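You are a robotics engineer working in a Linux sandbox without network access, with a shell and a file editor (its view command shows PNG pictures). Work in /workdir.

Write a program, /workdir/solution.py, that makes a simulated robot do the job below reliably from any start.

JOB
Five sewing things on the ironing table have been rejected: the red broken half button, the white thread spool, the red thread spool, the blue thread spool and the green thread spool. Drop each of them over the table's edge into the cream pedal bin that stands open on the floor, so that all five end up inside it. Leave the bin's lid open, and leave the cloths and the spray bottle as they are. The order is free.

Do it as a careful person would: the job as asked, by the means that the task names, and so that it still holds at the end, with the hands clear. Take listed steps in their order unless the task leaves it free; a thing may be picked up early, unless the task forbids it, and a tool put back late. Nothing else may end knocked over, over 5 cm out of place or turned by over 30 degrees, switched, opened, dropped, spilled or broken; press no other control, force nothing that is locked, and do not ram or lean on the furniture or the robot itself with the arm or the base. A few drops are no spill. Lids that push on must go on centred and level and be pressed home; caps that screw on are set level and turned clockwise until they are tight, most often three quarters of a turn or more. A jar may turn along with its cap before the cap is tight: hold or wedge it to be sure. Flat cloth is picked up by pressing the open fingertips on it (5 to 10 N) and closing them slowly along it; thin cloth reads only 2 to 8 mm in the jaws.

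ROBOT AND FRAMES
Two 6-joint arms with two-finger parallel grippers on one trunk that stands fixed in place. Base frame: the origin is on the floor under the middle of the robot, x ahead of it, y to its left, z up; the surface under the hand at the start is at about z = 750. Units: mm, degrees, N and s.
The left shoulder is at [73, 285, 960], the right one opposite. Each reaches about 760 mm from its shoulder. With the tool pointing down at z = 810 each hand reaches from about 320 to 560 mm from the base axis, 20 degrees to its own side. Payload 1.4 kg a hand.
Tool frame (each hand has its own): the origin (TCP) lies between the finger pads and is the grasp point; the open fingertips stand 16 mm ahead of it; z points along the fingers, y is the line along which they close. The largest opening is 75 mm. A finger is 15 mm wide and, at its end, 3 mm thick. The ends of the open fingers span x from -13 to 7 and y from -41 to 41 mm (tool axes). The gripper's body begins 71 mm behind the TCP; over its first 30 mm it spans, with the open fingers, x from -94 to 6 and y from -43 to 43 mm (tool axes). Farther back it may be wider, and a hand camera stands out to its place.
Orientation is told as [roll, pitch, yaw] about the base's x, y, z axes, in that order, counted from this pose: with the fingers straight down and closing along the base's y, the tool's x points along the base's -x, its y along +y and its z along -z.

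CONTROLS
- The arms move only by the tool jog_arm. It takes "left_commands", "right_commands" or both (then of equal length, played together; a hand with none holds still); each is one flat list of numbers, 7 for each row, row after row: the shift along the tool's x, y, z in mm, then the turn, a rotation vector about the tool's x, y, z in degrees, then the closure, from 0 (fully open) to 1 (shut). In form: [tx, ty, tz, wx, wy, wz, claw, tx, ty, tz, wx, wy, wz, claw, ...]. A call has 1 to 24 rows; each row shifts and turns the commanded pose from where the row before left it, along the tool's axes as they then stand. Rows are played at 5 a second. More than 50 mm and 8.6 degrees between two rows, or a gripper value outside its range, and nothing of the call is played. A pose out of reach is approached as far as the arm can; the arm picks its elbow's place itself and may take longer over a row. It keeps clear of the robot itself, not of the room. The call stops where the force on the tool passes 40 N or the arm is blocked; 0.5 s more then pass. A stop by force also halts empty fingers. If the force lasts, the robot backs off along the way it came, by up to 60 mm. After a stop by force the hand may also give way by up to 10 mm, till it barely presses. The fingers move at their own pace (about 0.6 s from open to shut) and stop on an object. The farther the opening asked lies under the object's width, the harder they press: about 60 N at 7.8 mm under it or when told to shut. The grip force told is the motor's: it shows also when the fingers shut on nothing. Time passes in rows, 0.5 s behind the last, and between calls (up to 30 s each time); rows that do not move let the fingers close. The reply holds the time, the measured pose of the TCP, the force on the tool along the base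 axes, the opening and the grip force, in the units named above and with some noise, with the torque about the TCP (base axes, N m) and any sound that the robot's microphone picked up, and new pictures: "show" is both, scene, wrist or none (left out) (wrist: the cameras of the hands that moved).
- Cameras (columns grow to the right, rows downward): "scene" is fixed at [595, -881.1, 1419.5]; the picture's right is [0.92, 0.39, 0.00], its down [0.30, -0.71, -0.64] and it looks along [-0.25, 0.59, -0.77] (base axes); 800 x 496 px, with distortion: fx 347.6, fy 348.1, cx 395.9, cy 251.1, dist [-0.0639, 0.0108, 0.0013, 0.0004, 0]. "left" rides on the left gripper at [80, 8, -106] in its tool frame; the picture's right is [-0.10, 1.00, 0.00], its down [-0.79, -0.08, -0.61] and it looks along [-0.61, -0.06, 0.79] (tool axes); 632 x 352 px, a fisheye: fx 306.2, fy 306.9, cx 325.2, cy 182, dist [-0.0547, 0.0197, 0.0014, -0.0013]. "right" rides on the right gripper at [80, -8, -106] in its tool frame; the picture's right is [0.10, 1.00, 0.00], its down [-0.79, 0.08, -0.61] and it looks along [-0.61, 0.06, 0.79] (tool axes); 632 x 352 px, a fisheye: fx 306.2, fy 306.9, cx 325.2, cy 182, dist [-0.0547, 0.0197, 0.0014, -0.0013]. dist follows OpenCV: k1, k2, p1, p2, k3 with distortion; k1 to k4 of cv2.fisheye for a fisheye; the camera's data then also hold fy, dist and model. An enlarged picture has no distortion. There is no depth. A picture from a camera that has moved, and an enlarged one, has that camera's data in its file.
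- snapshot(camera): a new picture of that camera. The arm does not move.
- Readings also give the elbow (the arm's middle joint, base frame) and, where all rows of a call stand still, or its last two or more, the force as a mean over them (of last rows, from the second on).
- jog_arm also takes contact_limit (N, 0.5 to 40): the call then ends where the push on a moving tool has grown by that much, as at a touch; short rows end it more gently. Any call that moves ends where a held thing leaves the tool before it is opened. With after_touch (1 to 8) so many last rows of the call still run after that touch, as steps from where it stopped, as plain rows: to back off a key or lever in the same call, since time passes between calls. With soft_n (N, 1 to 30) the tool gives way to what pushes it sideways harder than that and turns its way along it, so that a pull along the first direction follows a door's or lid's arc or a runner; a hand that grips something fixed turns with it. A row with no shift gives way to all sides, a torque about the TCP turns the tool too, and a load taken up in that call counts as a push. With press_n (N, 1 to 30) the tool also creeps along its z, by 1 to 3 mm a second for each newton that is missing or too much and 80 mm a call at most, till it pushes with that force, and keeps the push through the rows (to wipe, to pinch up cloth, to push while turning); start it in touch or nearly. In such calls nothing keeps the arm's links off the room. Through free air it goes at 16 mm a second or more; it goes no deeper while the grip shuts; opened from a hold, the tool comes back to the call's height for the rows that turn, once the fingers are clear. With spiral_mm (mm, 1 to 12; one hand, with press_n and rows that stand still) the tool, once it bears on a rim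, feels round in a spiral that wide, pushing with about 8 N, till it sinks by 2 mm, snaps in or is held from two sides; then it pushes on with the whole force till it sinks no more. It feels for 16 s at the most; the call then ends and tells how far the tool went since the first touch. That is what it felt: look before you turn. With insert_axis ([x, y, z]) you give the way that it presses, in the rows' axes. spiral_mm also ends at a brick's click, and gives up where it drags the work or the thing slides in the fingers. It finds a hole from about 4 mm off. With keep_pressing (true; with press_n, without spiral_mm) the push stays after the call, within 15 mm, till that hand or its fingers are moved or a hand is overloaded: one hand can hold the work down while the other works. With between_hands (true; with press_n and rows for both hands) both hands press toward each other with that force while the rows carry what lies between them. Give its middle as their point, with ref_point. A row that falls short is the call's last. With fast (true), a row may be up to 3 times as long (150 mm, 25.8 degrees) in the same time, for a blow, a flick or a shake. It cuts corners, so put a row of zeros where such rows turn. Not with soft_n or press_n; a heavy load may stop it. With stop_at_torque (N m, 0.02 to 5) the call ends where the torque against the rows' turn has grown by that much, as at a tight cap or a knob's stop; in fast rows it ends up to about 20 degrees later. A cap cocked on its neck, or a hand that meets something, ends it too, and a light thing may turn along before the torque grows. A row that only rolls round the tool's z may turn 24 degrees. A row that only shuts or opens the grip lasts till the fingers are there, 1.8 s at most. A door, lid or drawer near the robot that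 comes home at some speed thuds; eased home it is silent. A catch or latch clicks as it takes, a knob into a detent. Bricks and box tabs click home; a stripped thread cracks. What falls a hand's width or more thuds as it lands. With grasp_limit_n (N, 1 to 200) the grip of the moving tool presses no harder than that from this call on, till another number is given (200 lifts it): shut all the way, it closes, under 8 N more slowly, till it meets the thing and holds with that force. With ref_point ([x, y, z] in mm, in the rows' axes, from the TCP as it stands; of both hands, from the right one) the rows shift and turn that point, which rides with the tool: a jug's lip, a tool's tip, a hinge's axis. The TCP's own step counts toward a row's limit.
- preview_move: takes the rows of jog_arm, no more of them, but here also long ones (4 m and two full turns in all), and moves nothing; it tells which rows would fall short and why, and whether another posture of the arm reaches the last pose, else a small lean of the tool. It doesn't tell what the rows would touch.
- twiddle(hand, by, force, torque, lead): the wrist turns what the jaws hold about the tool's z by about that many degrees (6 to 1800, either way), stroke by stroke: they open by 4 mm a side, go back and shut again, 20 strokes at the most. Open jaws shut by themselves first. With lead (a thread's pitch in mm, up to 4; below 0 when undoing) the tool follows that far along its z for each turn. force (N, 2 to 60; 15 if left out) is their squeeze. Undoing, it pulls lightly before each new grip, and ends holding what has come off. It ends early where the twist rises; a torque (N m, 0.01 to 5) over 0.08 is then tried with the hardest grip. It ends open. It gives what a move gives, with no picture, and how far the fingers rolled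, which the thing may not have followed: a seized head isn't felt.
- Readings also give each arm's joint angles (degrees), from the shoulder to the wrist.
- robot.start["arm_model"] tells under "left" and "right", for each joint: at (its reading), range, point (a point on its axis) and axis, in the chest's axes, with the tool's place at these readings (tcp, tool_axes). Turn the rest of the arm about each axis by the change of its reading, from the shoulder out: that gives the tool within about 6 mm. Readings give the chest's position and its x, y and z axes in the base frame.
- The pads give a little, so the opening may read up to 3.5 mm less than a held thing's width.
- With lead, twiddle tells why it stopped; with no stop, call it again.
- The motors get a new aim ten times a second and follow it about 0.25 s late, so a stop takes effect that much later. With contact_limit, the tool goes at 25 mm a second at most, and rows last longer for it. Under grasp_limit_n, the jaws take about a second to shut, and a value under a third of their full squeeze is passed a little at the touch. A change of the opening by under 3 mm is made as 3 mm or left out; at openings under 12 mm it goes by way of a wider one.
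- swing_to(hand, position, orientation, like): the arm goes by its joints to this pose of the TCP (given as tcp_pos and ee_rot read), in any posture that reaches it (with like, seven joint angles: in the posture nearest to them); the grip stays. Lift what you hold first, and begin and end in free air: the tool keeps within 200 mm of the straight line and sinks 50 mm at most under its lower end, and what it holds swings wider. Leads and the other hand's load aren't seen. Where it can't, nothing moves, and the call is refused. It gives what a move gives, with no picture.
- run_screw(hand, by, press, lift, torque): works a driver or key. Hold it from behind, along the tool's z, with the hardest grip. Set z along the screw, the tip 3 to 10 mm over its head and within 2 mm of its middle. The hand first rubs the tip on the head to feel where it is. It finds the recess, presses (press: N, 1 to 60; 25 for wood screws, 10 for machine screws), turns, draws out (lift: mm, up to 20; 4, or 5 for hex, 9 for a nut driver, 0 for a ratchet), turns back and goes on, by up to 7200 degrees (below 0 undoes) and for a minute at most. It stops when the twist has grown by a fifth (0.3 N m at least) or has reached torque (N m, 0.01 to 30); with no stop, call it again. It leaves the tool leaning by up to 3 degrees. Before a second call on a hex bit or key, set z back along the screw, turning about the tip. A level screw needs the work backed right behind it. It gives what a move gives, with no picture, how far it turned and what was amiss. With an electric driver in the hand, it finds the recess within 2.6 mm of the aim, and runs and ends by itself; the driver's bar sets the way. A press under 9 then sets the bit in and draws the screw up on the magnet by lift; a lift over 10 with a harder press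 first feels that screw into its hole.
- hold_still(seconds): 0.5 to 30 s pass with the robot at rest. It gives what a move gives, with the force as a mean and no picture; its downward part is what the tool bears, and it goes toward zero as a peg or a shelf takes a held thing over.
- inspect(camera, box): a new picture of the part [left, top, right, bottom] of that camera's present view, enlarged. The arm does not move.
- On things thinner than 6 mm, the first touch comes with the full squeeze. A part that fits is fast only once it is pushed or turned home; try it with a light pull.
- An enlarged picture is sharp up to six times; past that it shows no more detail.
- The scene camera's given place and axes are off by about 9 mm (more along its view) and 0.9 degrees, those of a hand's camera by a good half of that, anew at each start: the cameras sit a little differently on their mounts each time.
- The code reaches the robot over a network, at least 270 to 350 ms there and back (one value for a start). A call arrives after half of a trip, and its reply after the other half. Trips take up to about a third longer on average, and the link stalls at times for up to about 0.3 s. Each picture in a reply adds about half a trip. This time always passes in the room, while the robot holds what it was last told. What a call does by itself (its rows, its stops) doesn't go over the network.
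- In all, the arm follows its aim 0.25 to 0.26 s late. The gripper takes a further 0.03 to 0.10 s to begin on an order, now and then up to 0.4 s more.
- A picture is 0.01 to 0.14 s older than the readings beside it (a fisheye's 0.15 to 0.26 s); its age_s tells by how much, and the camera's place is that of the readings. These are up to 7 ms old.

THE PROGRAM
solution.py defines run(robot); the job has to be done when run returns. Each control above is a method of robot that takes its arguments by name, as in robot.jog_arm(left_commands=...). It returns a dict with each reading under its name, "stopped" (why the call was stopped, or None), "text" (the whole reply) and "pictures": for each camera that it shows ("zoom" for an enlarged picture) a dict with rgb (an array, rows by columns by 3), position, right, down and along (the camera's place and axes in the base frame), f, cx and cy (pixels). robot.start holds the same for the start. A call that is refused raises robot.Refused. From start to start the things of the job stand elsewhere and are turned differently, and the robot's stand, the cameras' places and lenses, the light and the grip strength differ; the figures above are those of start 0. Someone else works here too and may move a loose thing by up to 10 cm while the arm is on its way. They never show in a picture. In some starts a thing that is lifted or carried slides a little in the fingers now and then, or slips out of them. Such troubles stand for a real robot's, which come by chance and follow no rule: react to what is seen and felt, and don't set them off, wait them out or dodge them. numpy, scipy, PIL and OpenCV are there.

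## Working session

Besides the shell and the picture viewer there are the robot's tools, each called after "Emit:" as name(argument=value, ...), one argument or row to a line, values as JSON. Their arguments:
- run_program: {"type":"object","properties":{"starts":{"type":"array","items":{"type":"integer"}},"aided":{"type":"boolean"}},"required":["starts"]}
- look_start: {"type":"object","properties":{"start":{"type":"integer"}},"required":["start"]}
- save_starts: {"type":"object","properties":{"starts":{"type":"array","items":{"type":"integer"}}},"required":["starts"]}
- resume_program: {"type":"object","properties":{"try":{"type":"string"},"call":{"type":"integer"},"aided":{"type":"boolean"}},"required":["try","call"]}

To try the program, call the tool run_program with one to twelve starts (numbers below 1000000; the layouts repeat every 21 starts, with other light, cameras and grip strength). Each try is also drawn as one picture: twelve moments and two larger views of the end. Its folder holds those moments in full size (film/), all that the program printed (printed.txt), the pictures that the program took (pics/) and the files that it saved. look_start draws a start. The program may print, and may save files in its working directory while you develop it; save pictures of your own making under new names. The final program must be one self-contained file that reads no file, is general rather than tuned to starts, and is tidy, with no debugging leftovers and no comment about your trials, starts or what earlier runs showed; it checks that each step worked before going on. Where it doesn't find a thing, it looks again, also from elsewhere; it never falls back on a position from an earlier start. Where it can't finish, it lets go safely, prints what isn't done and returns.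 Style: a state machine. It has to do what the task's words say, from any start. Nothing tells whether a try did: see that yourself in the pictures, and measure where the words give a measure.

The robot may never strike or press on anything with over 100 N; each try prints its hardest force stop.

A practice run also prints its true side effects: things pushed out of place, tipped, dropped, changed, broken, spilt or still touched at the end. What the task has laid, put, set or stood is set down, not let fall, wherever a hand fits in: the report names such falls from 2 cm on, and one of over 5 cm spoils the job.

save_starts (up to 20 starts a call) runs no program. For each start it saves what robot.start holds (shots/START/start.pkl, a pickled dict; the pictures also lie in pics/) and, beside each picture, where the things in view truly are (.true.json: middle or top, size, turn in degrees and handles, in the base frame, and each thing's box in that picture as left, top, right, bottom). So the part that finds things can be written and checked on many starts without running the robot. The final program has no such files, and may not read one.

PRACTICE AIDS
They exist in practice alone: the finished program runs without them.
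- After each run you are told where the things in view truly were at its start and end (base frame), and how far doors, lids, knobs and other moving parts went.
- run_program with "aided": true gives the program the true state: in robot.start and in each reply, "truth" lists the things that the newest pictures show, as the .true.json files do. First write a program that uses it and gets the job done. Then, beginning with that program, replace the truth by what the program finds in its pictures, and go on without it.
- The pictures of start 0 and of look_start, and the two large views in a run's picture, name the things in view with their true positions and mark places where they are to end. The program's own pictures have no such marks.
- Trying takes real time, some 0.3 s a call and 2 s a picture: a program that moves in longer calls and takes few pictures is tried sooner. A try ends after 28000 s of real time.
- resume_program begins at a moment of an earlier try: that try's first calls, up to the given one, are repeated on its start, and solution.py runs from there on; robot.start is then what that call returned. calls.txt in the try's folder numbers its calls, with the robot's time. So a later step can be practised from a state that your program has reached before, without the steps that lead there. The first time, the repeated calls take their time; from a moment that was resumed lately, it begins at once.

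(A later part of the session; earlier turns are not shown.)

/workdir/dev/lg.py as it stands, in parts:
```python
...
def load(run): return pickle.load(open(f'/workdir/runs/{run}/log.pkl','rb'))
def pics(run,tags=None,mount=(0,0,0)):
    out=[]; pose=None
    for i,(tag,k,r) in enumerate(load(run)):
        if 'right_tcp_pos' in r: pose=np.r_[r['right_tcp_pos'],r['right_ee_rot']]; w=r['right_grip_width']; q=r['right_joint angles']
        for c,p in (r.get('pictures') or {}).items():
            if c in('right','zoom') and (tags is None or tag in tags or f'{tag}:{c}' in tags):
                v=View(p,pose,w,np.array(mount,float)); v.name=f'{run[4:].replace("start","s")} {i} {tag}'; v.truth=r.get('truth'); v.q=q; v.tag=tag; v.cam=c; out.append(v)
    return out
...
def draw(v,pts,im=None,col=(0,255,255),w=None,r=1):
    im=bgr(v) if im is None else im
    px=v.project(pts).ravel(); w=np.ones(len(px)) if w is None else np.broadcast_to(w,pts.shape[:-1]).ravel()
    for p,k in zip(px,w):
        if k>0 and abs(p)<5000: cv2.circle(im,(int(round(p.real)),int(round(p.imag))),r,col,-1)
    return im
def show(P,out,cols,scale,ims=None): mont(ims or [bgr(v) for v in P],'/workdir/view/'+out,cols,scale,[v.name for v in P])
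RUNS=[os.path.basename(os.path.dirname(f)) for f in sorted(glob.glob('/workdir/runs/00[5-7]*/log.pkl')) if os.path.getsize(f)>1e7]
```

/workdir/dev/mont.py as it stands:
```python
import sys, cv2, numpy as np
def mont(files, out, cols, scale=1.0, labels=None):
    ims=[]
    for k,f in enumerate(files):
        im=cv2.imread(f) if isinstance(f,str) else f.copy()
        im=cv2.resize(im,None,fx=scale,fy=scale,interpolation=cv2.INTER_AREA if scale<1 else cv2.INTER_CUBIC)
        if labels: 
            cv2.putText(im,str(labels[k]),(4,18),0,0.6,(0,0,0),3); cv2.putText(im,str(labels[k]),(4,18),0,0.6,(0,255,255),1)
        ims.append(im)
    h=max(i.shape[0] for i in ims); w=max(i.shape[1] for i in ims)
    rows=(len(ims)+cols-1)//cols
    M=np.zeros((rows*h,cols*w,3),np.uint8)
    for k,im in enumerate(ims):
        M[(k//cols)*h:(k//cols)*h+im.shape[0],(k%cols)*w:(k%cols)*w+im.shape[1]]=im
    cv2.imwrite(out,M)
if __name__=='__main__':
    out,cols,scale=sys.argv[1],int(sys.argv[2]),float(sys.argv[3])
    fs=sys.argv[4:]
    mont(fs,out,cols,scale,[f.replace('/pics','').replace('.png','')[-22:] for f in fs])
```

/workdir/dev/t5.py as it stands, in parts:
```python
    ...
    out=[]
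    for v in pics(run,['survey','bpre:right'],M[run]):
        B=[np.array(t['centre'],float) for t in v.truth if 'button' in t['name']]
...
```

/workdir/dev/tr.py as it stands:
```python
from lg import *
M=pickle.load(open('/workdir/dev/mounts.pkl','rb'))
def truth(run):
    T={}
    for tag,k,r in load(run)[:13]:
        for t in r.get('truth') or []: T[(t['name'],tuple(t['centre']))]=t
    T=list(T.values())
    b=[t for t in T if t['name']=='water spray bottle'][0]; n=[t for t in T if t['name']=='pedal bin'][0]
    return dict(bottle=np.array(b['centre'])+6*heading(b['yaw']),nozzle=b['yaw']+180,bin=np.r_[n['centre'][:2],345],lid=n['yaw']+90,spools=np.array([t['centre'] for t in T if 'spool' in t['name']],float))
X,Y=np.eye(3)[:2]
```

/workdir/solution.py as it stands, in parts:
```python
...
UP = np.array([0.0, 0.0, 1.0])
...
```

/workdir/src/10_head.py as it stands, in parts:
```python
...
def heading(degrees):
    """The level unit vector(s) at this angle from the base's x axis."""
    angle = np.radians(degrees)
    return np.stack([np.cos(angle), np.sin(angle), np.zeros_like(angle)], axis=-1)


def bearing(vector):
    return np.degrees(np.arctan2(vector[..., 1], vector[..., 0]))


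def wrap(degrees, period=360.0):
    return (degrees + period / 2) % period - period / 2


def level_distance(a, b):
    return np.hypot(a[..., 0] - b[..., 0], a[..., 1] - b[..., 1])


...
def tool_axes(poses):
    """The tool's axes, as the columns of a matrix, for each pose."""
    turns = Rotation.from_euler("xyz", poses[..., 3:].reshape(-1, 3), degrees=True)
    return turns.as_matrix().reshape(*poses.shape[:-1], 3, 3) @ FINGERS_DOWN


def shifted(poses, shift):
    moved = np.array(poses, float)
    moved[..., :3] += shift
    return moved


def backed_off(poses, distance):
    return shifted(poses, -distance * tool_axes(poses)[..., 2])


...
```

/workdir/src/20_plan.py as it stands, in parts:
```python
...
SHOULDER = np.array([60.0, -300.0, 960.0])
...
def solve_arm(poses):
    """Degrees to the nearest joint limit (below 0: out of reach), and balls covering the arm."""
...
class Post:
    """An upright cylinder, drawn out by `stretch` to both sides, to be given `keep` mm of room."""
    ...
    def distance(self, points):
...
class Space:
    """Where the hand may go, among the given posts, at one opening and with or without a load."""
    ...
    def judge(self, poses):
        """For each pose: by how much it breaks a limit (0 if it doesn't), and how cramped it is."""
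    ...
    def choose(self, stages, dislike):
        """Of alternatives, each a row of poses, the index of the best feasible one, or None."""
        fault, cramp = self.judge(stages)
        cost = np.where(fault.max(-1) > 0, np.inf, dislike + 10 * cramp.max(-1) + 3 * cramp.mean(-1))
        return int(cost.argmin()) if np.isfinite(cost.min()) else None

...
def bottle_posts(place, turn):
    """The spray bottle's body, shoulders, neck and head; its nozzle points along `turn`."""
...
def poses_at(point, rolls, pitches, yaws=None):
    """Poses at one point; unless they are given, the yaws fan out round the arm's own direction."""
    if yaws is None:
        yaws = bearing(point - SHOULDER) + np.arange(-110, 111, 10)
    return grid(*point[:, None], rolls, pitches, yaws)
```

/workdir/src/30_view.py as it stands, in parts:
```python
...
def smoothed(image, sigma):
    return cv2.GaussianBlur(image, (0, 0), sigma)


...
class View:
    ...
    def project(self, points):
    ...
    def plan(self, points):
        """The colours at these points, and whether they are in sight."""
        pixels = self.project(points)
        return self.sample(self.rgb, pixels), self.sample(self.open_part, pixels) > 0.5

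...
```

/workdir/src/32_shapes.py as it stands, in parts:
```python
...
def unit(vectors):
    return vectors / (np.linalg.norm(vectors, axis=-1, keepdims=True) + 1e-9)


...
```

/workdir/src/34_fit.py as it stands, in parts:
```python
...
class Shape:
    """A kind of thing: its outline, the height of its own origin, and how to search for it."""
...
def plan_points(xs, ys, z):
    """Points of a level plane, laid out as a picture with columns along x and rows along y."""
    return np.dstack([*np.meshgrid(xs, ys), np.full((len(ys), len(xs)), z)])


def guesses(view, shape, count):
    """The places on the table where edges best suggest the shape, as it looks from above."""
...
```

View /workdir/view/a.png

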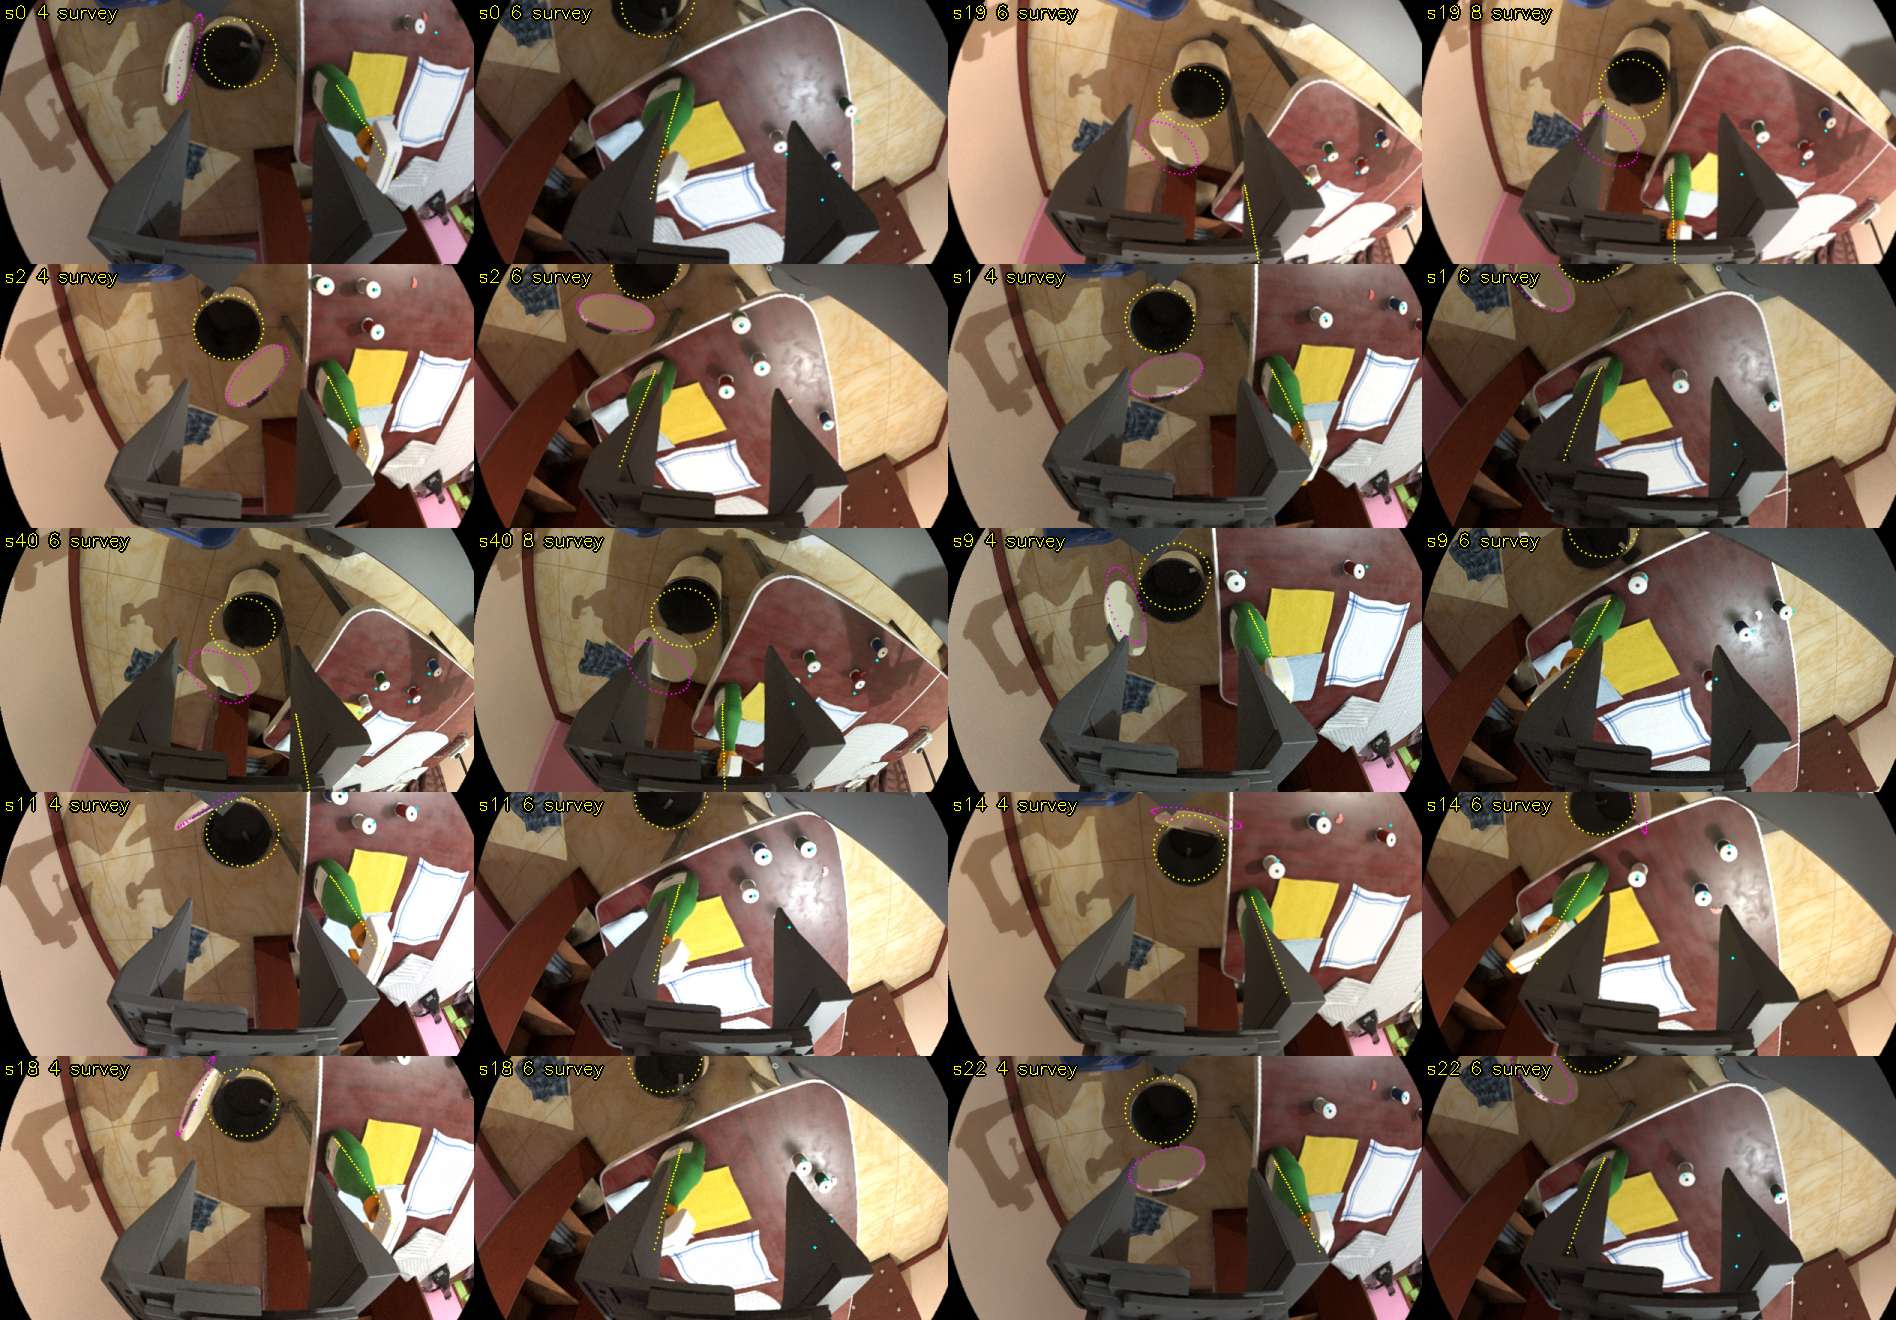

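```bash
cd /workdir/dev; cat > lay.py <<'E'
from lg import *
def layout(s):
    T={}
    for c in('scene','left','right'):
        for t in json.load(open(f'/workdir/shots/{s}/pics/000_{c}.true.json'))['things']: T[(t['name'],tuple(t['centre']))]=t
    T=list(T.values())
    b=[t for t in T if t['name']=='water spray bottle'][0]; n=[t for t in T if t['name']=='pedal bin'][0]; bt=[t for t in T if 'button' in t['name']][0]
    B=np.array(b['centre'])+6*heading(b['yaw'])
    return dict(bottle=B,nozzle=b['yaw']+180,bin=np.r_[n['centre'][:2],345],lid=n['yaw']+90,spools=np.array([t['centre'] for t in T if 'spool' in t['name']],float),button=np.array(bt['centre'],float),apex=bt['yaw']+90)
def gaps(sp,poses,posts):
    room,ac,ar=solve_arm(poses)
    hand=poses[...,None,:3]+sp.balls[:,:3]@np.swapaxes(tool_axes(poses),-1,-2)
    C=np.concatenate([hand,ac],-2); r=np.r_[sp.balls[:,3],ar]
    return min((p.distance(C)-r).min() for p in posts)
E
python - <<'E'
from lay import *
def sym(place,keep): return [Post(place,44,750,840,keep),Post(place,33,840,872,keep),Post(place,18,872,915,keep),Post(place,57,905,975,keep)]
for s in range(21):
    L=layout(s); S=L['spools']; true=bottle_posts(L['bottle'],L['nozzle']); out=[]
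    k=level_distance(S,L['bottle']).argmin(); p=S[k]
    if level_distance(p,L['bottle'])>170: continue
    for posts in(true,sym(L['bottle'],42)):
        sp=Space(posts,56,floor=753)
        c=poses_at(np.r_[p[:2],779],np.arange(-21,22,7),np.arange(-50,31,5.))
        st=np.stack([backed_off(c,h) for h in(0,25,50,75)]+[shifted(c,30*UP),shifted(c,60*UP)],1)
        j=sp.choose(st,(c[:,4]/30)**2+(c[:,3]/12)**2+np.abs(c[:,5]-bearing(p-SHOULDER))/200)
        out.append('none' if j is None else f'{c[j,3:]} gap {gaps(sp,st[j],true):.0f} room {solve_arm(st[j])[0].min():.0f}')
    print(s,p[:2],'%.0f'%level_distance(p,L['bottle']),out)
E
```

```text
1 [ 381. -296.] 150 ['[0.  0.  0.7] gap 49 room 34', '[ 0.   0.  30.7] gap 58 room 34']
2 [ 390. -308.] 136 ['[ 0.   0.  18.6] gap 41 room 33', '[ 0.   5.  38.6] gap 52 room 28']
3 [ 318. -197.] 153 ['[ 0.   0.  21.8] gap 52 room 38', '[ 0.   5.  31.8] gap 56 room 32']
4 [ 449. -289.] 117 ['[ 0.  10.  21.6] gap 38 room 8', '[-7.  15.  31.6] gap 47 room 7']
5 [ 296. -276.] 157 ['[0.  0.  5.8] gap 41 room 37', '[ 0.   0.  25.8] gap 55 room 37']
6 [ 438. -289.] 153 ['[0.  0.  1.7] gap 63 room 27', '[0.  0.  1.7] gap 63 room 27']
7 [ 327. -391.] 103 ['[-7.   5.  71.2] gap 32 room 32', '[-14.   30.   71.2] gap 32 room 33']
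9 [ 276. -393.] 88 ['[-7.  25.  76.7] gap 9 room 22', '[-14.   30.   76.7] gap 9 room 17']
11 [ 337. -282.] 133 ['[ 0.   5.  33.7] gap 41 room 33', '[ 0.  10.  43.7] gap 50 room 29']
12 [ 351. -295.] 146 ['[0. 0. 1.] gap 52 room 37', '[ 0.  5. 21.] gap 64 room 31']
13 [ 430. -218.] 153 ['[ 0.   0.  12.5] gap 66 room 27', '[ 0.   0.  12.5] gap 66 room 27']
14 [ 339. -389.] 99 ['[-7.   5.  62.3] gap 28 room 38', '[-14.   30.   72.3] gap 33 room 35']
15 [ 388. -322.] 123 ['[ 0.   5.  36.2] gap 39 room 29', '[-7.  10.  46.2] gap 48 room 32']
16 [ 366. -219.] 161 ['[ 0.   0.  14.8] gap 61 room 34', '[ 0.   0.  14.8] gap 61 room 34']
17 [ 402. -244.] 163 ['[0.  0.  9.3] gap 76 room 31', '[0.  0.  9.3] gap 76 room 31']
19 [465.  18.] 163 ['[  0.  -15.   38.1] gap 69 room 11', '[  0.  -15.   38.1] gap 69 room 11']
```

```bash
cd /workdir/dev; python - <<'E'
from lay import *
for s in(9,7,14,4):
    L=layout(s); S=L['spools']; true=bottle_posts(L['bottle'],L['nozzle'])
    k=level_distance(S,L['bottle']).argmin(); p=S[k]
    sp=Space(true,50,floor=753)
    c=poses_at(np.r_[p[:2],779],np.arange(-35,36,7),np.arange(-50,51,5.),np.arange(-180,180,7.5))
    for name,st in(('back',np.stack([backed_off(c,h) for h in(0,25,50,75)],1)),('grasp only',c[:,None])):
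        room,ac,ar=solve_arm(st)
        hand=st[...,None,:3]+sp.balls[:,:3]@np.swapaxes(tool_axes(st),-1,-2)
        C=np.concatenate([hand,ac],-2); r=np.r_[sp.balls[:,3],ar]
        G=np.stack([q.distance(C)-r for q in true],-1)
        f,cr=Space([],50,floor=753).judge(st); ok=(f.max(-1)==0)&(cr.max(-1)<0.15)
        for lim in(10,20,30,45,60):
            tilt=np.degrees(np.arccos(-tool_axes(c)[:,2,2]))
            g=np.where(ok&(tilt<=lim),G.min((1,2,3)),-99); j=g.argmax()
            print(s,name,lim,c[j,3:],'gap %.0f'%g[j],'stage,ball,post',[int(x) for x in np.unravel_index(G[j].argmin(),G[j].shape)],'room %.0f'%room[j].min())
print(len(sp.balls))
E
```

```text
9 back 10 [ 0. 10. 75.] gap 3 stage,ball,post [0, 14, 0] room 26
9 back 20 [ 0.  15.  82.5] gap 12 stage,ball,post [0, 14, 0] room 24
9 back 30 [ 0.  20.  82.5] gap 13 stage,ball,post [0, 9, 0] room 24
9 back 45 [ 0.  35.  97.5] gap 15 stage,ball,post [0, 9, 0] room 17
9 back 60 [-35.  -50.  -37.5] gap 18 stage,ball,post [0, 2, 0] room 18
9 grasp only 10 [ 0.  10.  97.5] gap 18 stage,ball,post [0, 9, 0] room 10
9 grasp only 20 [ 0.  10.  97.5] gap 18 stage,ball,post [0, 9, 0] room 10
9 grasp only 30 [ 0.  10.  97.5] gap 18 stage,ball,post [0, 9, 0] room 10
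9 grasp only 45 [ -7.  30. 105.] gap 20 stage,ball,post [0, 9, 0] room 4
9 grasp only 60 [-35. -50. -30.] gap 22 stage,ball,post [0, 2, 0] room 11
7 back 10 [-7.  5. 75.] gap 31 stage,ball,post [1, 29, 3] room 31
7 back 20 [-14.   10.   67.5] gap 33 stage,ball,post [0, 9, 0] room 27
7 back 30 [-14.   25.   82.5] gap 37 stage,ball,post [0, 29, 3] room 23
7 back 45 [ 28.   25.  127.5] gap 47 stage,ball,post [0, 29, 3] room 6
7 back 60 [-35. -50. -30.] gap 48 stage,ball,post [0, 11, 0] room 23
7 grasp only 10 [-7.  5. 75.] gap 31 stage,ball,post [0, 29, 3] room 31
7 grasp only 20 [-14.    0.   82.5] gap 38 stage,ball,post [0, 14, 0] room 21
7 grasp only 30 [-21.   0.  90.] gap 42 stage,ball,post [0, 9, 0] room 12
7 grasp only 45 [ 28.   25.  127.5] gap 47 stage,ball,post [0, 29, 3] room 6
7 grasp only 60 [ -7.  -50.  -52.5] gap 48 stage,ball,post [0, 11, 0] room 13
14 back 10 [-7.   5.  67.5] gap 28 stage,ball,post [1, 29, 3] room 36
14 back 20 [-14.    5.   67.5] gap 32 stage,ball,post [0, 9, 0] room 29
14 back 30 [-21.  20.  75.] gap 36 stage,ball,post [0, 9, 0] room 22
14 back 45 [ 28.   20.  127.5] gap 49 stage,ball,post [0, 0, 0] room 2
14 back 60 [ 28.   20.  127.5] gap 49 stage,ball,post [0, 0, 0] room 2
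14 grasp only 10 [-7.   5.  67.5] gap 28 stage,ball,post [0, 29, 3] room 36
14 grasp only 20 [-14.   0.  75.] gap 34 stage,ball,post [0, 14, 0] room 26
14 grasp only 30 [-28.  10.  90.] gap 40 stage,ball,post [0, 29, 3] room 8
14 grasp only 45 [ 28.   20.  127.5] gap 49 stage,ball,post [0, 0, 0] room 2
14 grasp only 60 [ 28.   20.  127.5] gap 49 stage,ball,post [0, 0, 0] room 2
4 back 10 [-7.  5. 30.] gap 47 stage,ball,post [0, 14, 0] room 24
4 back 20 [ 14.  10. 120.] gap 58 stage,ball,post [0, 29, 2] room 10
4 back 30 [ 21.   20.  112.5] gap 63 stage,ball,post [0, 0, 0] room 4
4 back 45 [ 14.  30. 105.] gap 65 stage,ball,post [0, 0, 0] room 10
4 back 60 [ 14.  30. 105.] gap 65 stage,ball,post [0, 0, 0] room 10
4 grasp only 10 [-7.  5. 30.] gap 47 stage,ball,post [0, 14, 0] room 37
4 grasp only 20 [ 14.  10. 120.] gap 58 stage,ball,post [0, 29, 2] room 10
4 grasp only 30 [ 28.   10.  112.5] gap 64 stage,ball,post [0, 0, 0] room 8
4 grasp only 45 [ 28.  25. 105.] gap 68 stage,ball,post [0, 0, 0] room 3
4 grasp only 60 [ 28.  25. 105.] gap 68 stage,ball,post [0, 0, 0] room 3
30
```

```bash
cd /workdir/dev; cat > t6.py <<'E'
from tr import *
PROF=np.array([[0,38,21],[3,42,24],[8,43,25],[40,44,26],[75,44,26],[95,40,24],[115,29,20],[135,18,16],[157,15,15]],float)
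def surface():
    mid=(PROF[1:]+PROF[:-1])/2; sl=np.diff(PROF,axis=0)
    rows=[]
    for k in range(len(mid)):
        n=max(1,int(round(sl[k,0]/10)))
        for s in (np.arange(n)+.5)/n: rows.append(np.r_[PROF[k]+s*sl[k],sl[k]])
    rows=[np.r_[PROF[0],0.35,1,1],np.r_[PROF[0]+[.5,1,1],0.8,1,1]]+rows
    h,a,b,dh,da,db=np.array(rows).T[...,None]
    c,s,_=heading(np.arange(0,360,10.)).T
    P=np.stack(np.broadcast_arrays(a*c,b*s,h-60),-1).reshape(-1,3)
    N=unit(np.stack(np.broadcast_arrays(b*c*dh,a*s*dh,-(da*b*c*c+a*db*s*s)),-1).reshape(-1,3))
    return P,N
def bottle_outline(place,frame,eye):
    P,N=surface(); F=np.swapaxes(frame,-1,-2)
    P=place[...,None,:]+P@F; N=N@F; rays=unit(P-eye)
    return P,np.cross(N,rays),np.maximum(1-np.abs((N*rays).sum(-1))/0.17,0)
BOTTLE=Shape(bottle_outline,810,5,range(0,180,30))
def bottle_guess(view):
    points=plan_points(np.arange(130,720,4),np.arange(-600,330,4),BOTTLE.z)
    colours,seen=view.plan(points)
    green=seen&(colours[...,1]>1.25*colours[...,[0,2]].max(-1)+4)
    share=smoothed(np.float32(green),6)
    return points.reshape(-1,3)[share.argmax()],share.max()
if __name__=='__main__':
  ims=[];P=[];R=[]
  for run in RUNS:
    T=truth(run)
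    for v in pics(run,['start','survey'],M[run])+pics(run,['pre:right'],M[run])[:2]:
        g,s=bottle_guess(v)
        if s<0.4: continue
        t=time.time(); f=fit(v,BOTTLE,g,30)
        print(v.name,'%.2f'%s,(g-T['bottle'])[:2],(f.place-T['bottle']+[0,0,52]),'turn %.0f'%wrap(f.turn-T['nozzle'],180),'%.2f'%f.score,'%.1f'%(time.time()-t))
        o=bottle_outline(f.place,f.frame,v.place); im=draw(v,o[0],w=o[2]>0.4); c=v.project(f.place)
        ims.append(cv2.getRectSubPix(im,(260,260),(float(c.real),float(c.imag)))); v.name+=' %.2f'%f.score; P.append(v); R.append((run,v.name,f.place,f.turn,f.score))
  show(P[:60],'a.png',10,0.72,ims[:60]); pickle.dump(R,open('bot.pkl','wb'))
E
python t6.py | head -70
```

```text
s0 0 start 0.53 [-6.8 -2.2] [-0.8 -8.9 -3.8] turn -8 0.56 0.4
s0 4 survey 0.75 [ -2.8 -10.2] [-22.9 -21.3 -24.5] turn 22 0.58 0.3
s0 6 survey 0.58 [-6.8  1.8] [-12.1 -17.5 -23. ] turn 22 0.46 0.3
s0 8 survey 0.67 [ 29.2 -14.2] [ 16.2 -10.6 -12.5] turn -15 0.71 0.3
s0 10 survey 0.64 [21.2  5.8] [ 25.5   3.5 -31.4] turn 26 0.38 0.3
s19 0 start 0.57 [-9. -5.] [ -7.5  -2.1 -36.6] turn -0 0.66 0.3
s19 8 survey 0.68 [-17.   7.] [-13.2   7.2 -37.7] turn -9 0.64 0.3
s19 13 pre 0.75 [159. -45.] [149.1 -35.5 -48.7] turn 4 0.47 0.3
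s19 34 pre 0.73 [ 67. -21.] [ 44.9 -18.6 -23.1] turn 13 0.67 0.3
s2 0 start 0.73 [22.2  4.8] [ -2.7   8.2 -29.7] turn 70 0.46 0.3
s2 4 survey 0.71 [14.2  0.8] [-12.9   5.1 -24.3] turn 66 0.45 0.3
s2 8 survey 0.64 [10.2  8.8] [  7.9   4.4 -22.7] turn -14 0.68 0.3
s2 10 survey 0.58 [-5.8 24.8] [ -7.1  21.3 -35.8] turn 31 0.36 0.3
s2 13 pre 0.82 [50.2 -7.2] [ 11.2   0.6 -18. ] turn -12 0.61 0.3
s2 29 pre 0.69 [ 70.2 -59.2] [ 48.7 -44.3 -27.3] turn 40 0.58 0.3
s1 4 survey 0.72 [22.2 -3.2] [ -7.7   5.  -20.9] turn 64 0.45 0.3
s1 8 survey 0.66 [6.2 8.8] [  3.5   6.5 -23.6] turn -14 0.66 0.3
s1 10 survey 0.57 [-17.8  24.8] [-19.4  23.3 -32.5] turn 30 0.33 0.3
s1 13 pre 0.76 [ 118.2 -159.2] [  94.7 -118.5  -45.7] turn 10 0.46 0.3
s40 0 start 0.62 [-5. -5.] [-17.1  -3.2 -24. ] turn -3 0.63 0.3
s40 8 survey 0.69 [-17.   7.] [-15.2   6.1 -33.3] turn -9 0.62 0.3
s40 13 pre 0.79 [159. -49.] [151.3 -41.3 -43.1] turn 3 0.40 0.3
s40 30 pre 0.75 [ 51. -17.] [ 30.4 -15.2 -16.4] turn 7 0.56 0.3
s9 0 start 0.63 [12.2 -3.2] [11.6 -4.7 -8.3] turn -10 0.50 0.3
s9 4 survey 0.61 [  0.2 -11.2] [-19.7  -9.2 -15.5] turn 54 0.44 0.3
s9 6 survey 0.63 [16.2  0.8] [ 24.   -6.2 -16.5] turn -12 0.52 0.3
s9 8 survey 0.67 [24.2  4.8] [12.4 14.7 -3.8] turn -15 0.55 0.3
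s9 13 pre 0.66 [4.2 8.8] [-4.1 10.3 -9.8] turn -10 0.45 0.3
s9 33 pre 0.41 [-23.8  60.8] [-8.7 34.3 14.6] turn -4 0.23 0.3
s11 4 survey 0.77 [ 17.2 -10.2] [  6.2 -11.2 -22.4] turn -12 0.64 0.3
s11 6 survey 0.58 [-2.8  9.8] [ -6.1 -11.5 -19.9] turn 17 0.42 0.3
s11 8 survey 0.67 [ 9.2 -6.2] [  2.   -5.6 -17.5] turn -15 0.64 0.3
s11 10 survey 0.56 [13.2 -6.2] [  6.1  -5.1 -50.3] turn 30 0.35 0.3
s11 13 pre 0.79 [ 269.2 -126.2] [ 283.9 -123.9  -33.4] turn 17 0.26 0.3
s11 31 pre 0.76 [ 61.2 -30.2] [ 22.3 -12.3 -24.8] turn -26 0.50 0.3
s14 0 start 0.46 [-10.8  16.8] [-24.2  11.2 -10.8] turn 47 0.44 0.3
s14 6 survey 0.68 [9.2 0.8] [  3.6  -1.7 -17.1] turn -14 0.56 0.3
s14 8 survey 0.63 [-2.8  4.8] [-10.7  12.  -20.4] turn -19 0.63 0.3
s14 13 pre 0.74 [69.2 -7.2] [ 58.1 -14.5 -38.3] turn -82 0.39 0.3
s14 30 pre 0.77 [  61.2 -123.2] [  77.2 -116.8  -58.6] turn -46 0.40 0.3
s18 4 survey 0.76 [33.2 -6.2] [ 29.3 -10.1 -22.5] turn -18 0.61 0.3
s18 6 survey 0.58 [ 9.2 17.8] [ -3.2   5.5 -22.8] turn -71 0.39 0.3
s18 8 survey 0.63 [ 5.2 13.8] [  1.3  13.8 -23.6] turn -14 0.63 0.3
s18 10 survey 0.51 [5.2 9.8] [-19.9  27.3 -37.9] turn 26 0.34 0.3
s22 0 start 0.78 [22.2  8.8] [ 12.    3.6 -17.6] turn -8 0.66 0.3
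s22 4 survey 0.71 [18.2  4.8] [-15.    8.7 -15.4] turn 66 0.43 0.3
s22 8 survey 0.65 [ 6.2 12.8] [  8.3   8.9 -22.6] turn -13 0.65 0.3
s22 10 survey 0.59 [-13.8  28.8] [-11.5  26.1 -35.8] turn 28 0.36 0.3
s22 13 pre 0.77 [ 122.2 -159.2] [ 104.9 -127.6  -49.6] turn -26 0.48 0.3
s3 0 start 0.77 [21.2 -1.2] [ 12.5  -5.9 -26.5] turn -8 0.59 0.3
s3 4 survey 0.78 [5.2 2.8] [-17.1 -10.5 -21.8] turn 13 0.66 0.3
s3 6 survey 0.78 [9.2 2.8] [  4.   -0.4 -25.3] turn -1 0.70 0.3
s3 8 survey 0.68 [13.2 -1.2] [  6.8  -5.6 -20.2] turn -13 0.67 0.3
s3 10 survey 0.66 [17.2 -1.2] [ 13.5  -4.3 -22.6] turn -14 0.65 0.3
s3 13 pre 0.78 [ 193.2 -125.2] [ 204.4 -133.9    7.8] turn 52 0.32 0.3
s3 30 pre 0.48 [-22.8  30.8] [-60.5  56.3 -23.8] turn 37 0.34 0.3
s4 0 start 0.80 [ 34.2 -10.2] [ 15.6 -12.1 -16.8] turn -11 0.65 0.3
s4 4 survey 0.77 [ 10.2 -18.2] [  7.1 -20.9 -31.9] turn -13 0.66 0.3
s4 6 survey 0.40 [ 2.2 13.8] [ -9.4  -4.5 -14. ] turn 79 0.38 0.3
s4 8 survey 0.72 [ 46.2 -10.2] [ 35.8  -9.2 -17.3] turn -15 0.61 0.3
s4 10 survey 0.69 [42.2  5.8] [ 27.3  10.7 -11.8] turn -11 0.53 0.3
s4 13 pre 0.82 [ 30.2 -66.2] [ 21.1 -41.1 -27.7] turn 31 0.53 0.3
s4 29 pre 0.86 [ 186.2 -194.2] [ 183.3 -176.2  -66. ] turn -85 0.35 0.3
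s5 0 start 0.42 [-10.8   5.8] [ -3.   -6.8 -21. ] turn 59 0.48 0.3
s5 4 survey 0.71 [  1.2 -14.2] [ -5.6 -18.  -22.3] turn -12 0.66 0.3
s5 6 survey 0.52 [1.2 5.8] [ -9.  -13.3 -15. ] turn -72 0.42 0.3
s5 8 survey 0.65 [25.2 -6.2] [ 13.5  -5.  -10.9] turn -14 0.67 0.3
s5 10 survey 0.65 [25.2  5.8] [ 25.6   5.2 -15. ] turn -3 0.47 0.3
s5 13 pre 0.87 [ 261.2 -194.2] [ 250.9 -171.6  -19.3] turn 41 0.30 0.3
s5 30 pre 0.49 [ 17.2 -14.2] [ 13.8 -12.  -21.4] turn 0 0.35 0.3
```

View /workdir/view/a.png

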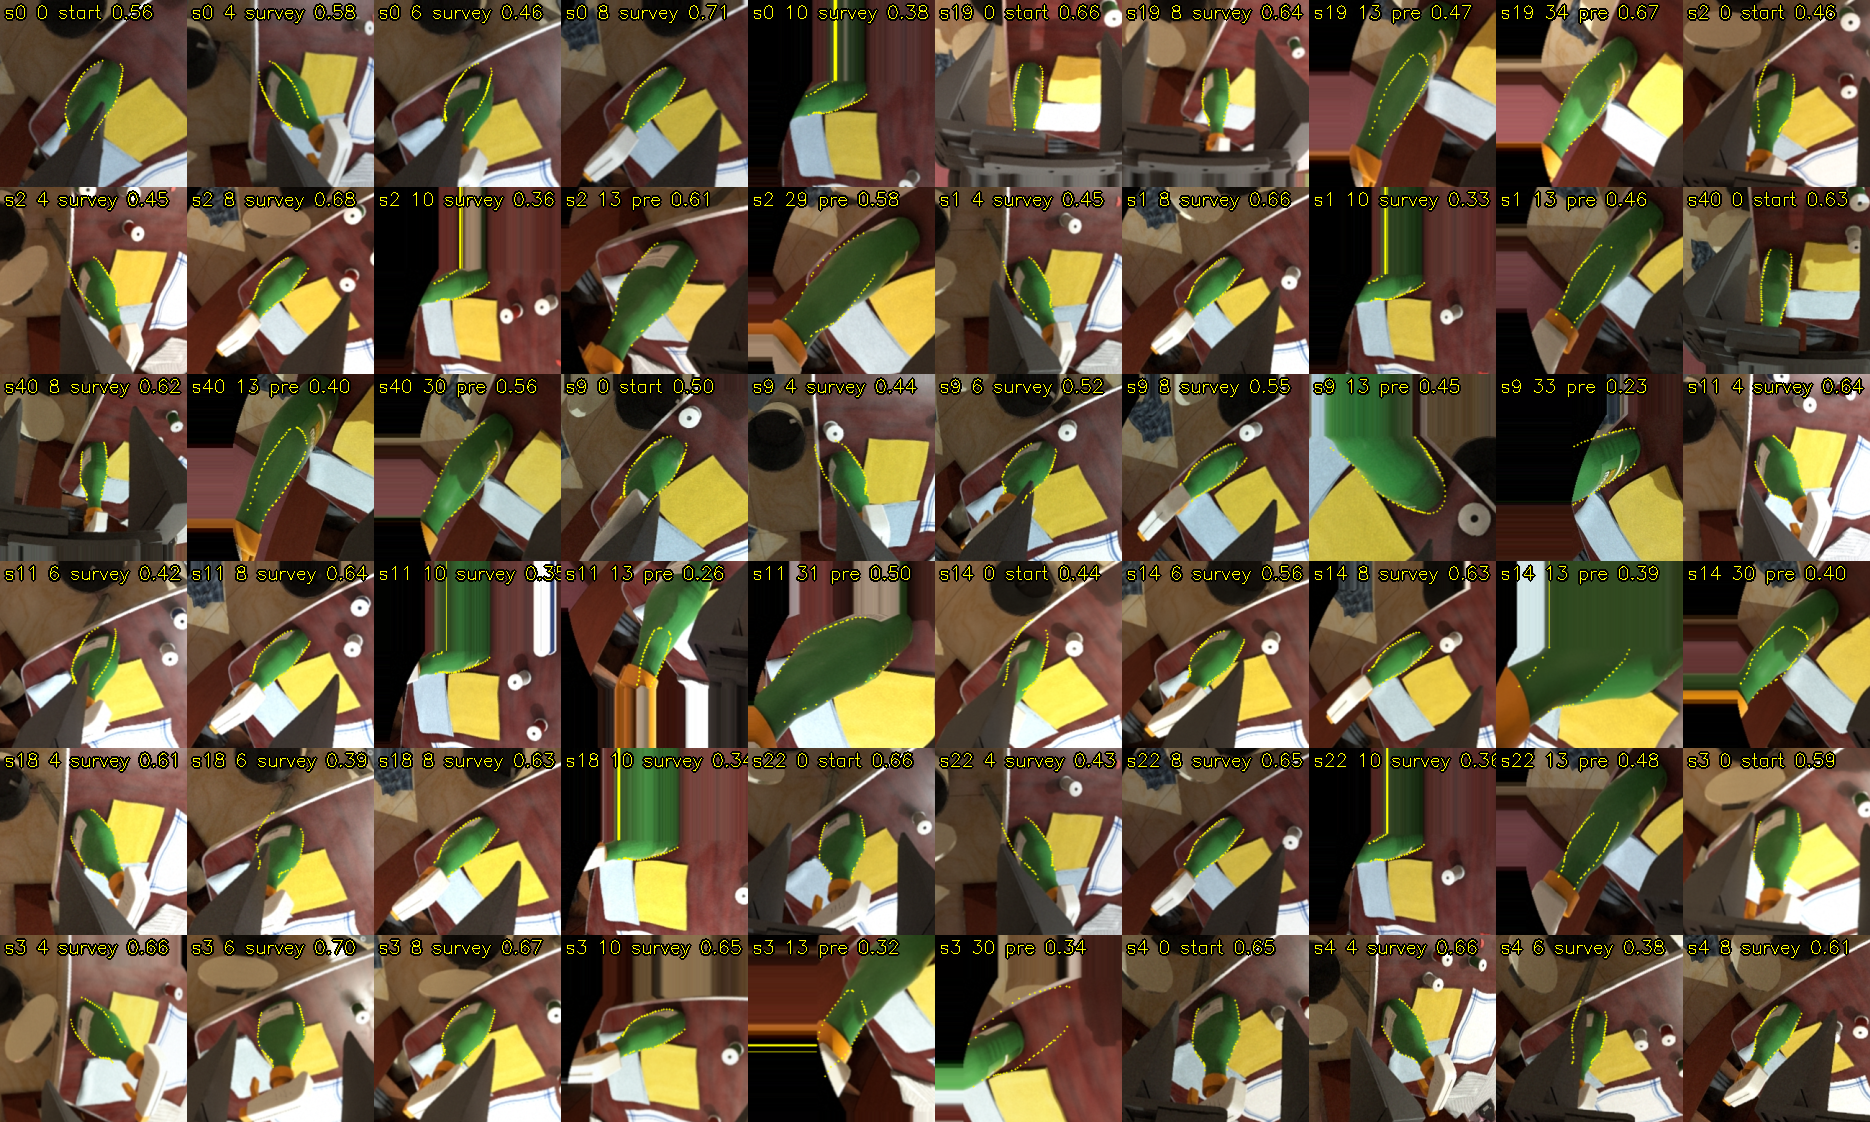

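```bash
cd /workdir/dev; cat > t7.py <<'E'
from tr import *
def bottle_votes(view):
    votes=0
    layers=[(z,r,'g') for z,r in((755,16),(780,20),(805,20),(830,20),(855,16),(880,12),(897,8))]+[(919,8,'o')]*3
    for z,r,kind in layers:
        points=plan_points(np.arange(130,720,3),np.arange(-600,330,3),z)
        colours,seen=view.plan(points)
        red,green,blue=np.moveaxis(colours,-1,0)
        m=(green>1.2*np.maximum(red,blue)+3) if kind=='g' else (red>1.35*green)&(green>1.7*blue+5)
        votes=votes+smoothed(np.float32(np.where(seen,m,0.3)),r/3)/len(layers)
    return points,votes
if __name__=='__main__':
  ims=[];P=[];R=[]
  for run in RUNS:
    T=truth(run); tot=0
    for v in pics(run,['start','survey'],M[run])+pics(run,['pre:right'],M[run])[:2]:
        pts,vo=bottle_votes(v); g=pts.reshape(-1,3)[vo.argmax()]; s=vo.max()
        if s<0.55: continue
        tops=[f.place for f in (fit(v,STANDING_SPOOL,p,3) for p in guesses(v,STANDING_SPOOL,5)) if f.score>0.4]
        near=T['spools'][level_distance(T['spools'],T['bottle']).argmin()]
        e=[t-near for t in tops if level_distance(t,near)<40]
        print(v.name,'%.2f'%s,(g-T['bottle'])[:2],'rel',(g-T['bottle']-e[0])[:2] if e else '')
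        im=draw(v,np.array([np.r_[g[:2],z] for z in range(750,976,8)])); c=v.project(np.r_[g[:2],850])
        ims.append(cv2.getRectSubPix(im,(260,260),(float(c.real),float(c.imag)))); v.name+=' %.2f'%s; P.append(v)
  show(P[:60],'a.png',10,0.72,ims[:60])
E
python t7.py | awk '{printf "%s | ",$0} NR%2==0{print ""}' | sed 's/survey/sv/g; s/  */ /g'
```

```text
s0 4 sv 0.73 [-26.8 -8.2] rel | s0 8 sv 0.57 [ 3.2 -2.2] rel [2.1 7. ] | 
s19 8 sv 0.65 [-54. -14.] rel | s19 13 pre 0.66 [15. -5.] rel [16.7 5.7] | 
s19 34 pre 0.58 [ 48. -17.] rel | s2 0 start 0.73 [-7.8 2.8] rel [-6.6 4.1] | 
s2 4 sv 0.68 [-10.8 2.8] rel [-1.9 8.1] | s2 8 sv 0.55 [-13.8 17.8] rel [-4.8 9.2] | 
s2 13 pre 0.84 [16.2 2.8] rel | s2 29 pre 0.71 [-13.8 14.8] rel [-13.2 15.1] | 
s1 4 sv 0.63 [-7.8 2.8] rel [-7.4 6.6] | s1 8 sv 0.55 [-16.8 17.8] rel [-5.9 7.5] | 
s1 13 pre 0.76 [-16.8 14.8] rel [-15.2 13.9] | s40 8 sv 0.67 [-51. -14.] rel | 
s40 13 pre 0.65 [ 33. -14.] rel [33.9 -3.9] | s40 30 pre 0.58 [ 30. -14.] rel | 
s9 13 pre 0.55 [-6.8 14.8] rel [-6.7 7.3] | s11 4 sv 0.73 [-11.8 -8.2] rel [-11.6 3.5] | 
s11 8 sv 0.58 [-14.8 0.8] rel [-9.7 3.1] | s11 13 pre 0.85 [ 15.2 -11.2] rel [17. -7.3] | 
s11 31 pre 0.67 [-14.8 6.8] rel [-15.4 7.8] | s14 6 sv 0.62 [-14.8 2.8] rel [-13.5 2.7] | 
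s14 13 pre 0.66 [-11.8 -0.2] rel [-13.2 2.6] | s14 30 pre 0.57 [-17.8 14.8] rel | 
s18 4 sv 0.73 [ 6.2 -8.2] rel | s22 0 start 0.72 [-4.8 2.8] rel [-9.7 -0.1] | 
s22 4 sv 0.60 [-4.8 5.8] rel [-6.1 8.4] | s22 13 pre 0.77 [-13.8 14.8] rel [-14.4 14.4] | 
s3 0 start 0.75 [-11.8 -1.2] rel [-6.4 6.8] | s3 4 sv 0.72 [-20.8 -4.2] rel | 
s3 6 sv 0.72 [-11.8 -4.2] rel [-8.5 -3.1] | s3 8 sv 0.67 [-8.8 1.8] rel [-4.3 10.2] | 
s3 10 sv 0.60 [-5.8 1.8] rel [-2. 4.3] | s3 13 pre 0.73 [-2.8 7.8] rel [-2.1 10. ] | 
s4 0 start 0.79 [-1.8 -5.2] rel | s4 4 sv 0.76 [-22.8 -11.2] rel [-3.6 11.6] | 
s4 8 sv 0.68 [16.2 -2.2] rel | s4 10 sv 0.59 [13.2 21.8] rel [0.5 5.4] | 
s4 13 pre 0.86 [ 7.2 -20.2] rel [ 5.8 -18.4] | s4 29 pre 0.74 [7.2 3.8] rel | 
s5 4 sv 0.71 [-23.8 -11.2] rel [-9.9 10.3] | s5 8 sv 0.55 [0.2 0.8] rel [-1.4 4.7] | 
s5 10 sv 0.59 [ 0.2 21.8] rel [-2. 9.9] | s5 13 pre 0.86 [ 21.2 -11.2] rel [22. -8.3] | 
s7 0 start 0.63 [-17.8 8.8] rel [-10.4 7.7] | s7 6 sv 0.65 [-17.8 8.8] rel [-4.9 5.2] | 
s7 8 sv 0.56 [-23.8 17.8] rel [-8.6 11.4] | s7 13 pre 0.81 [ 6.2 -15.2] rel | 
```

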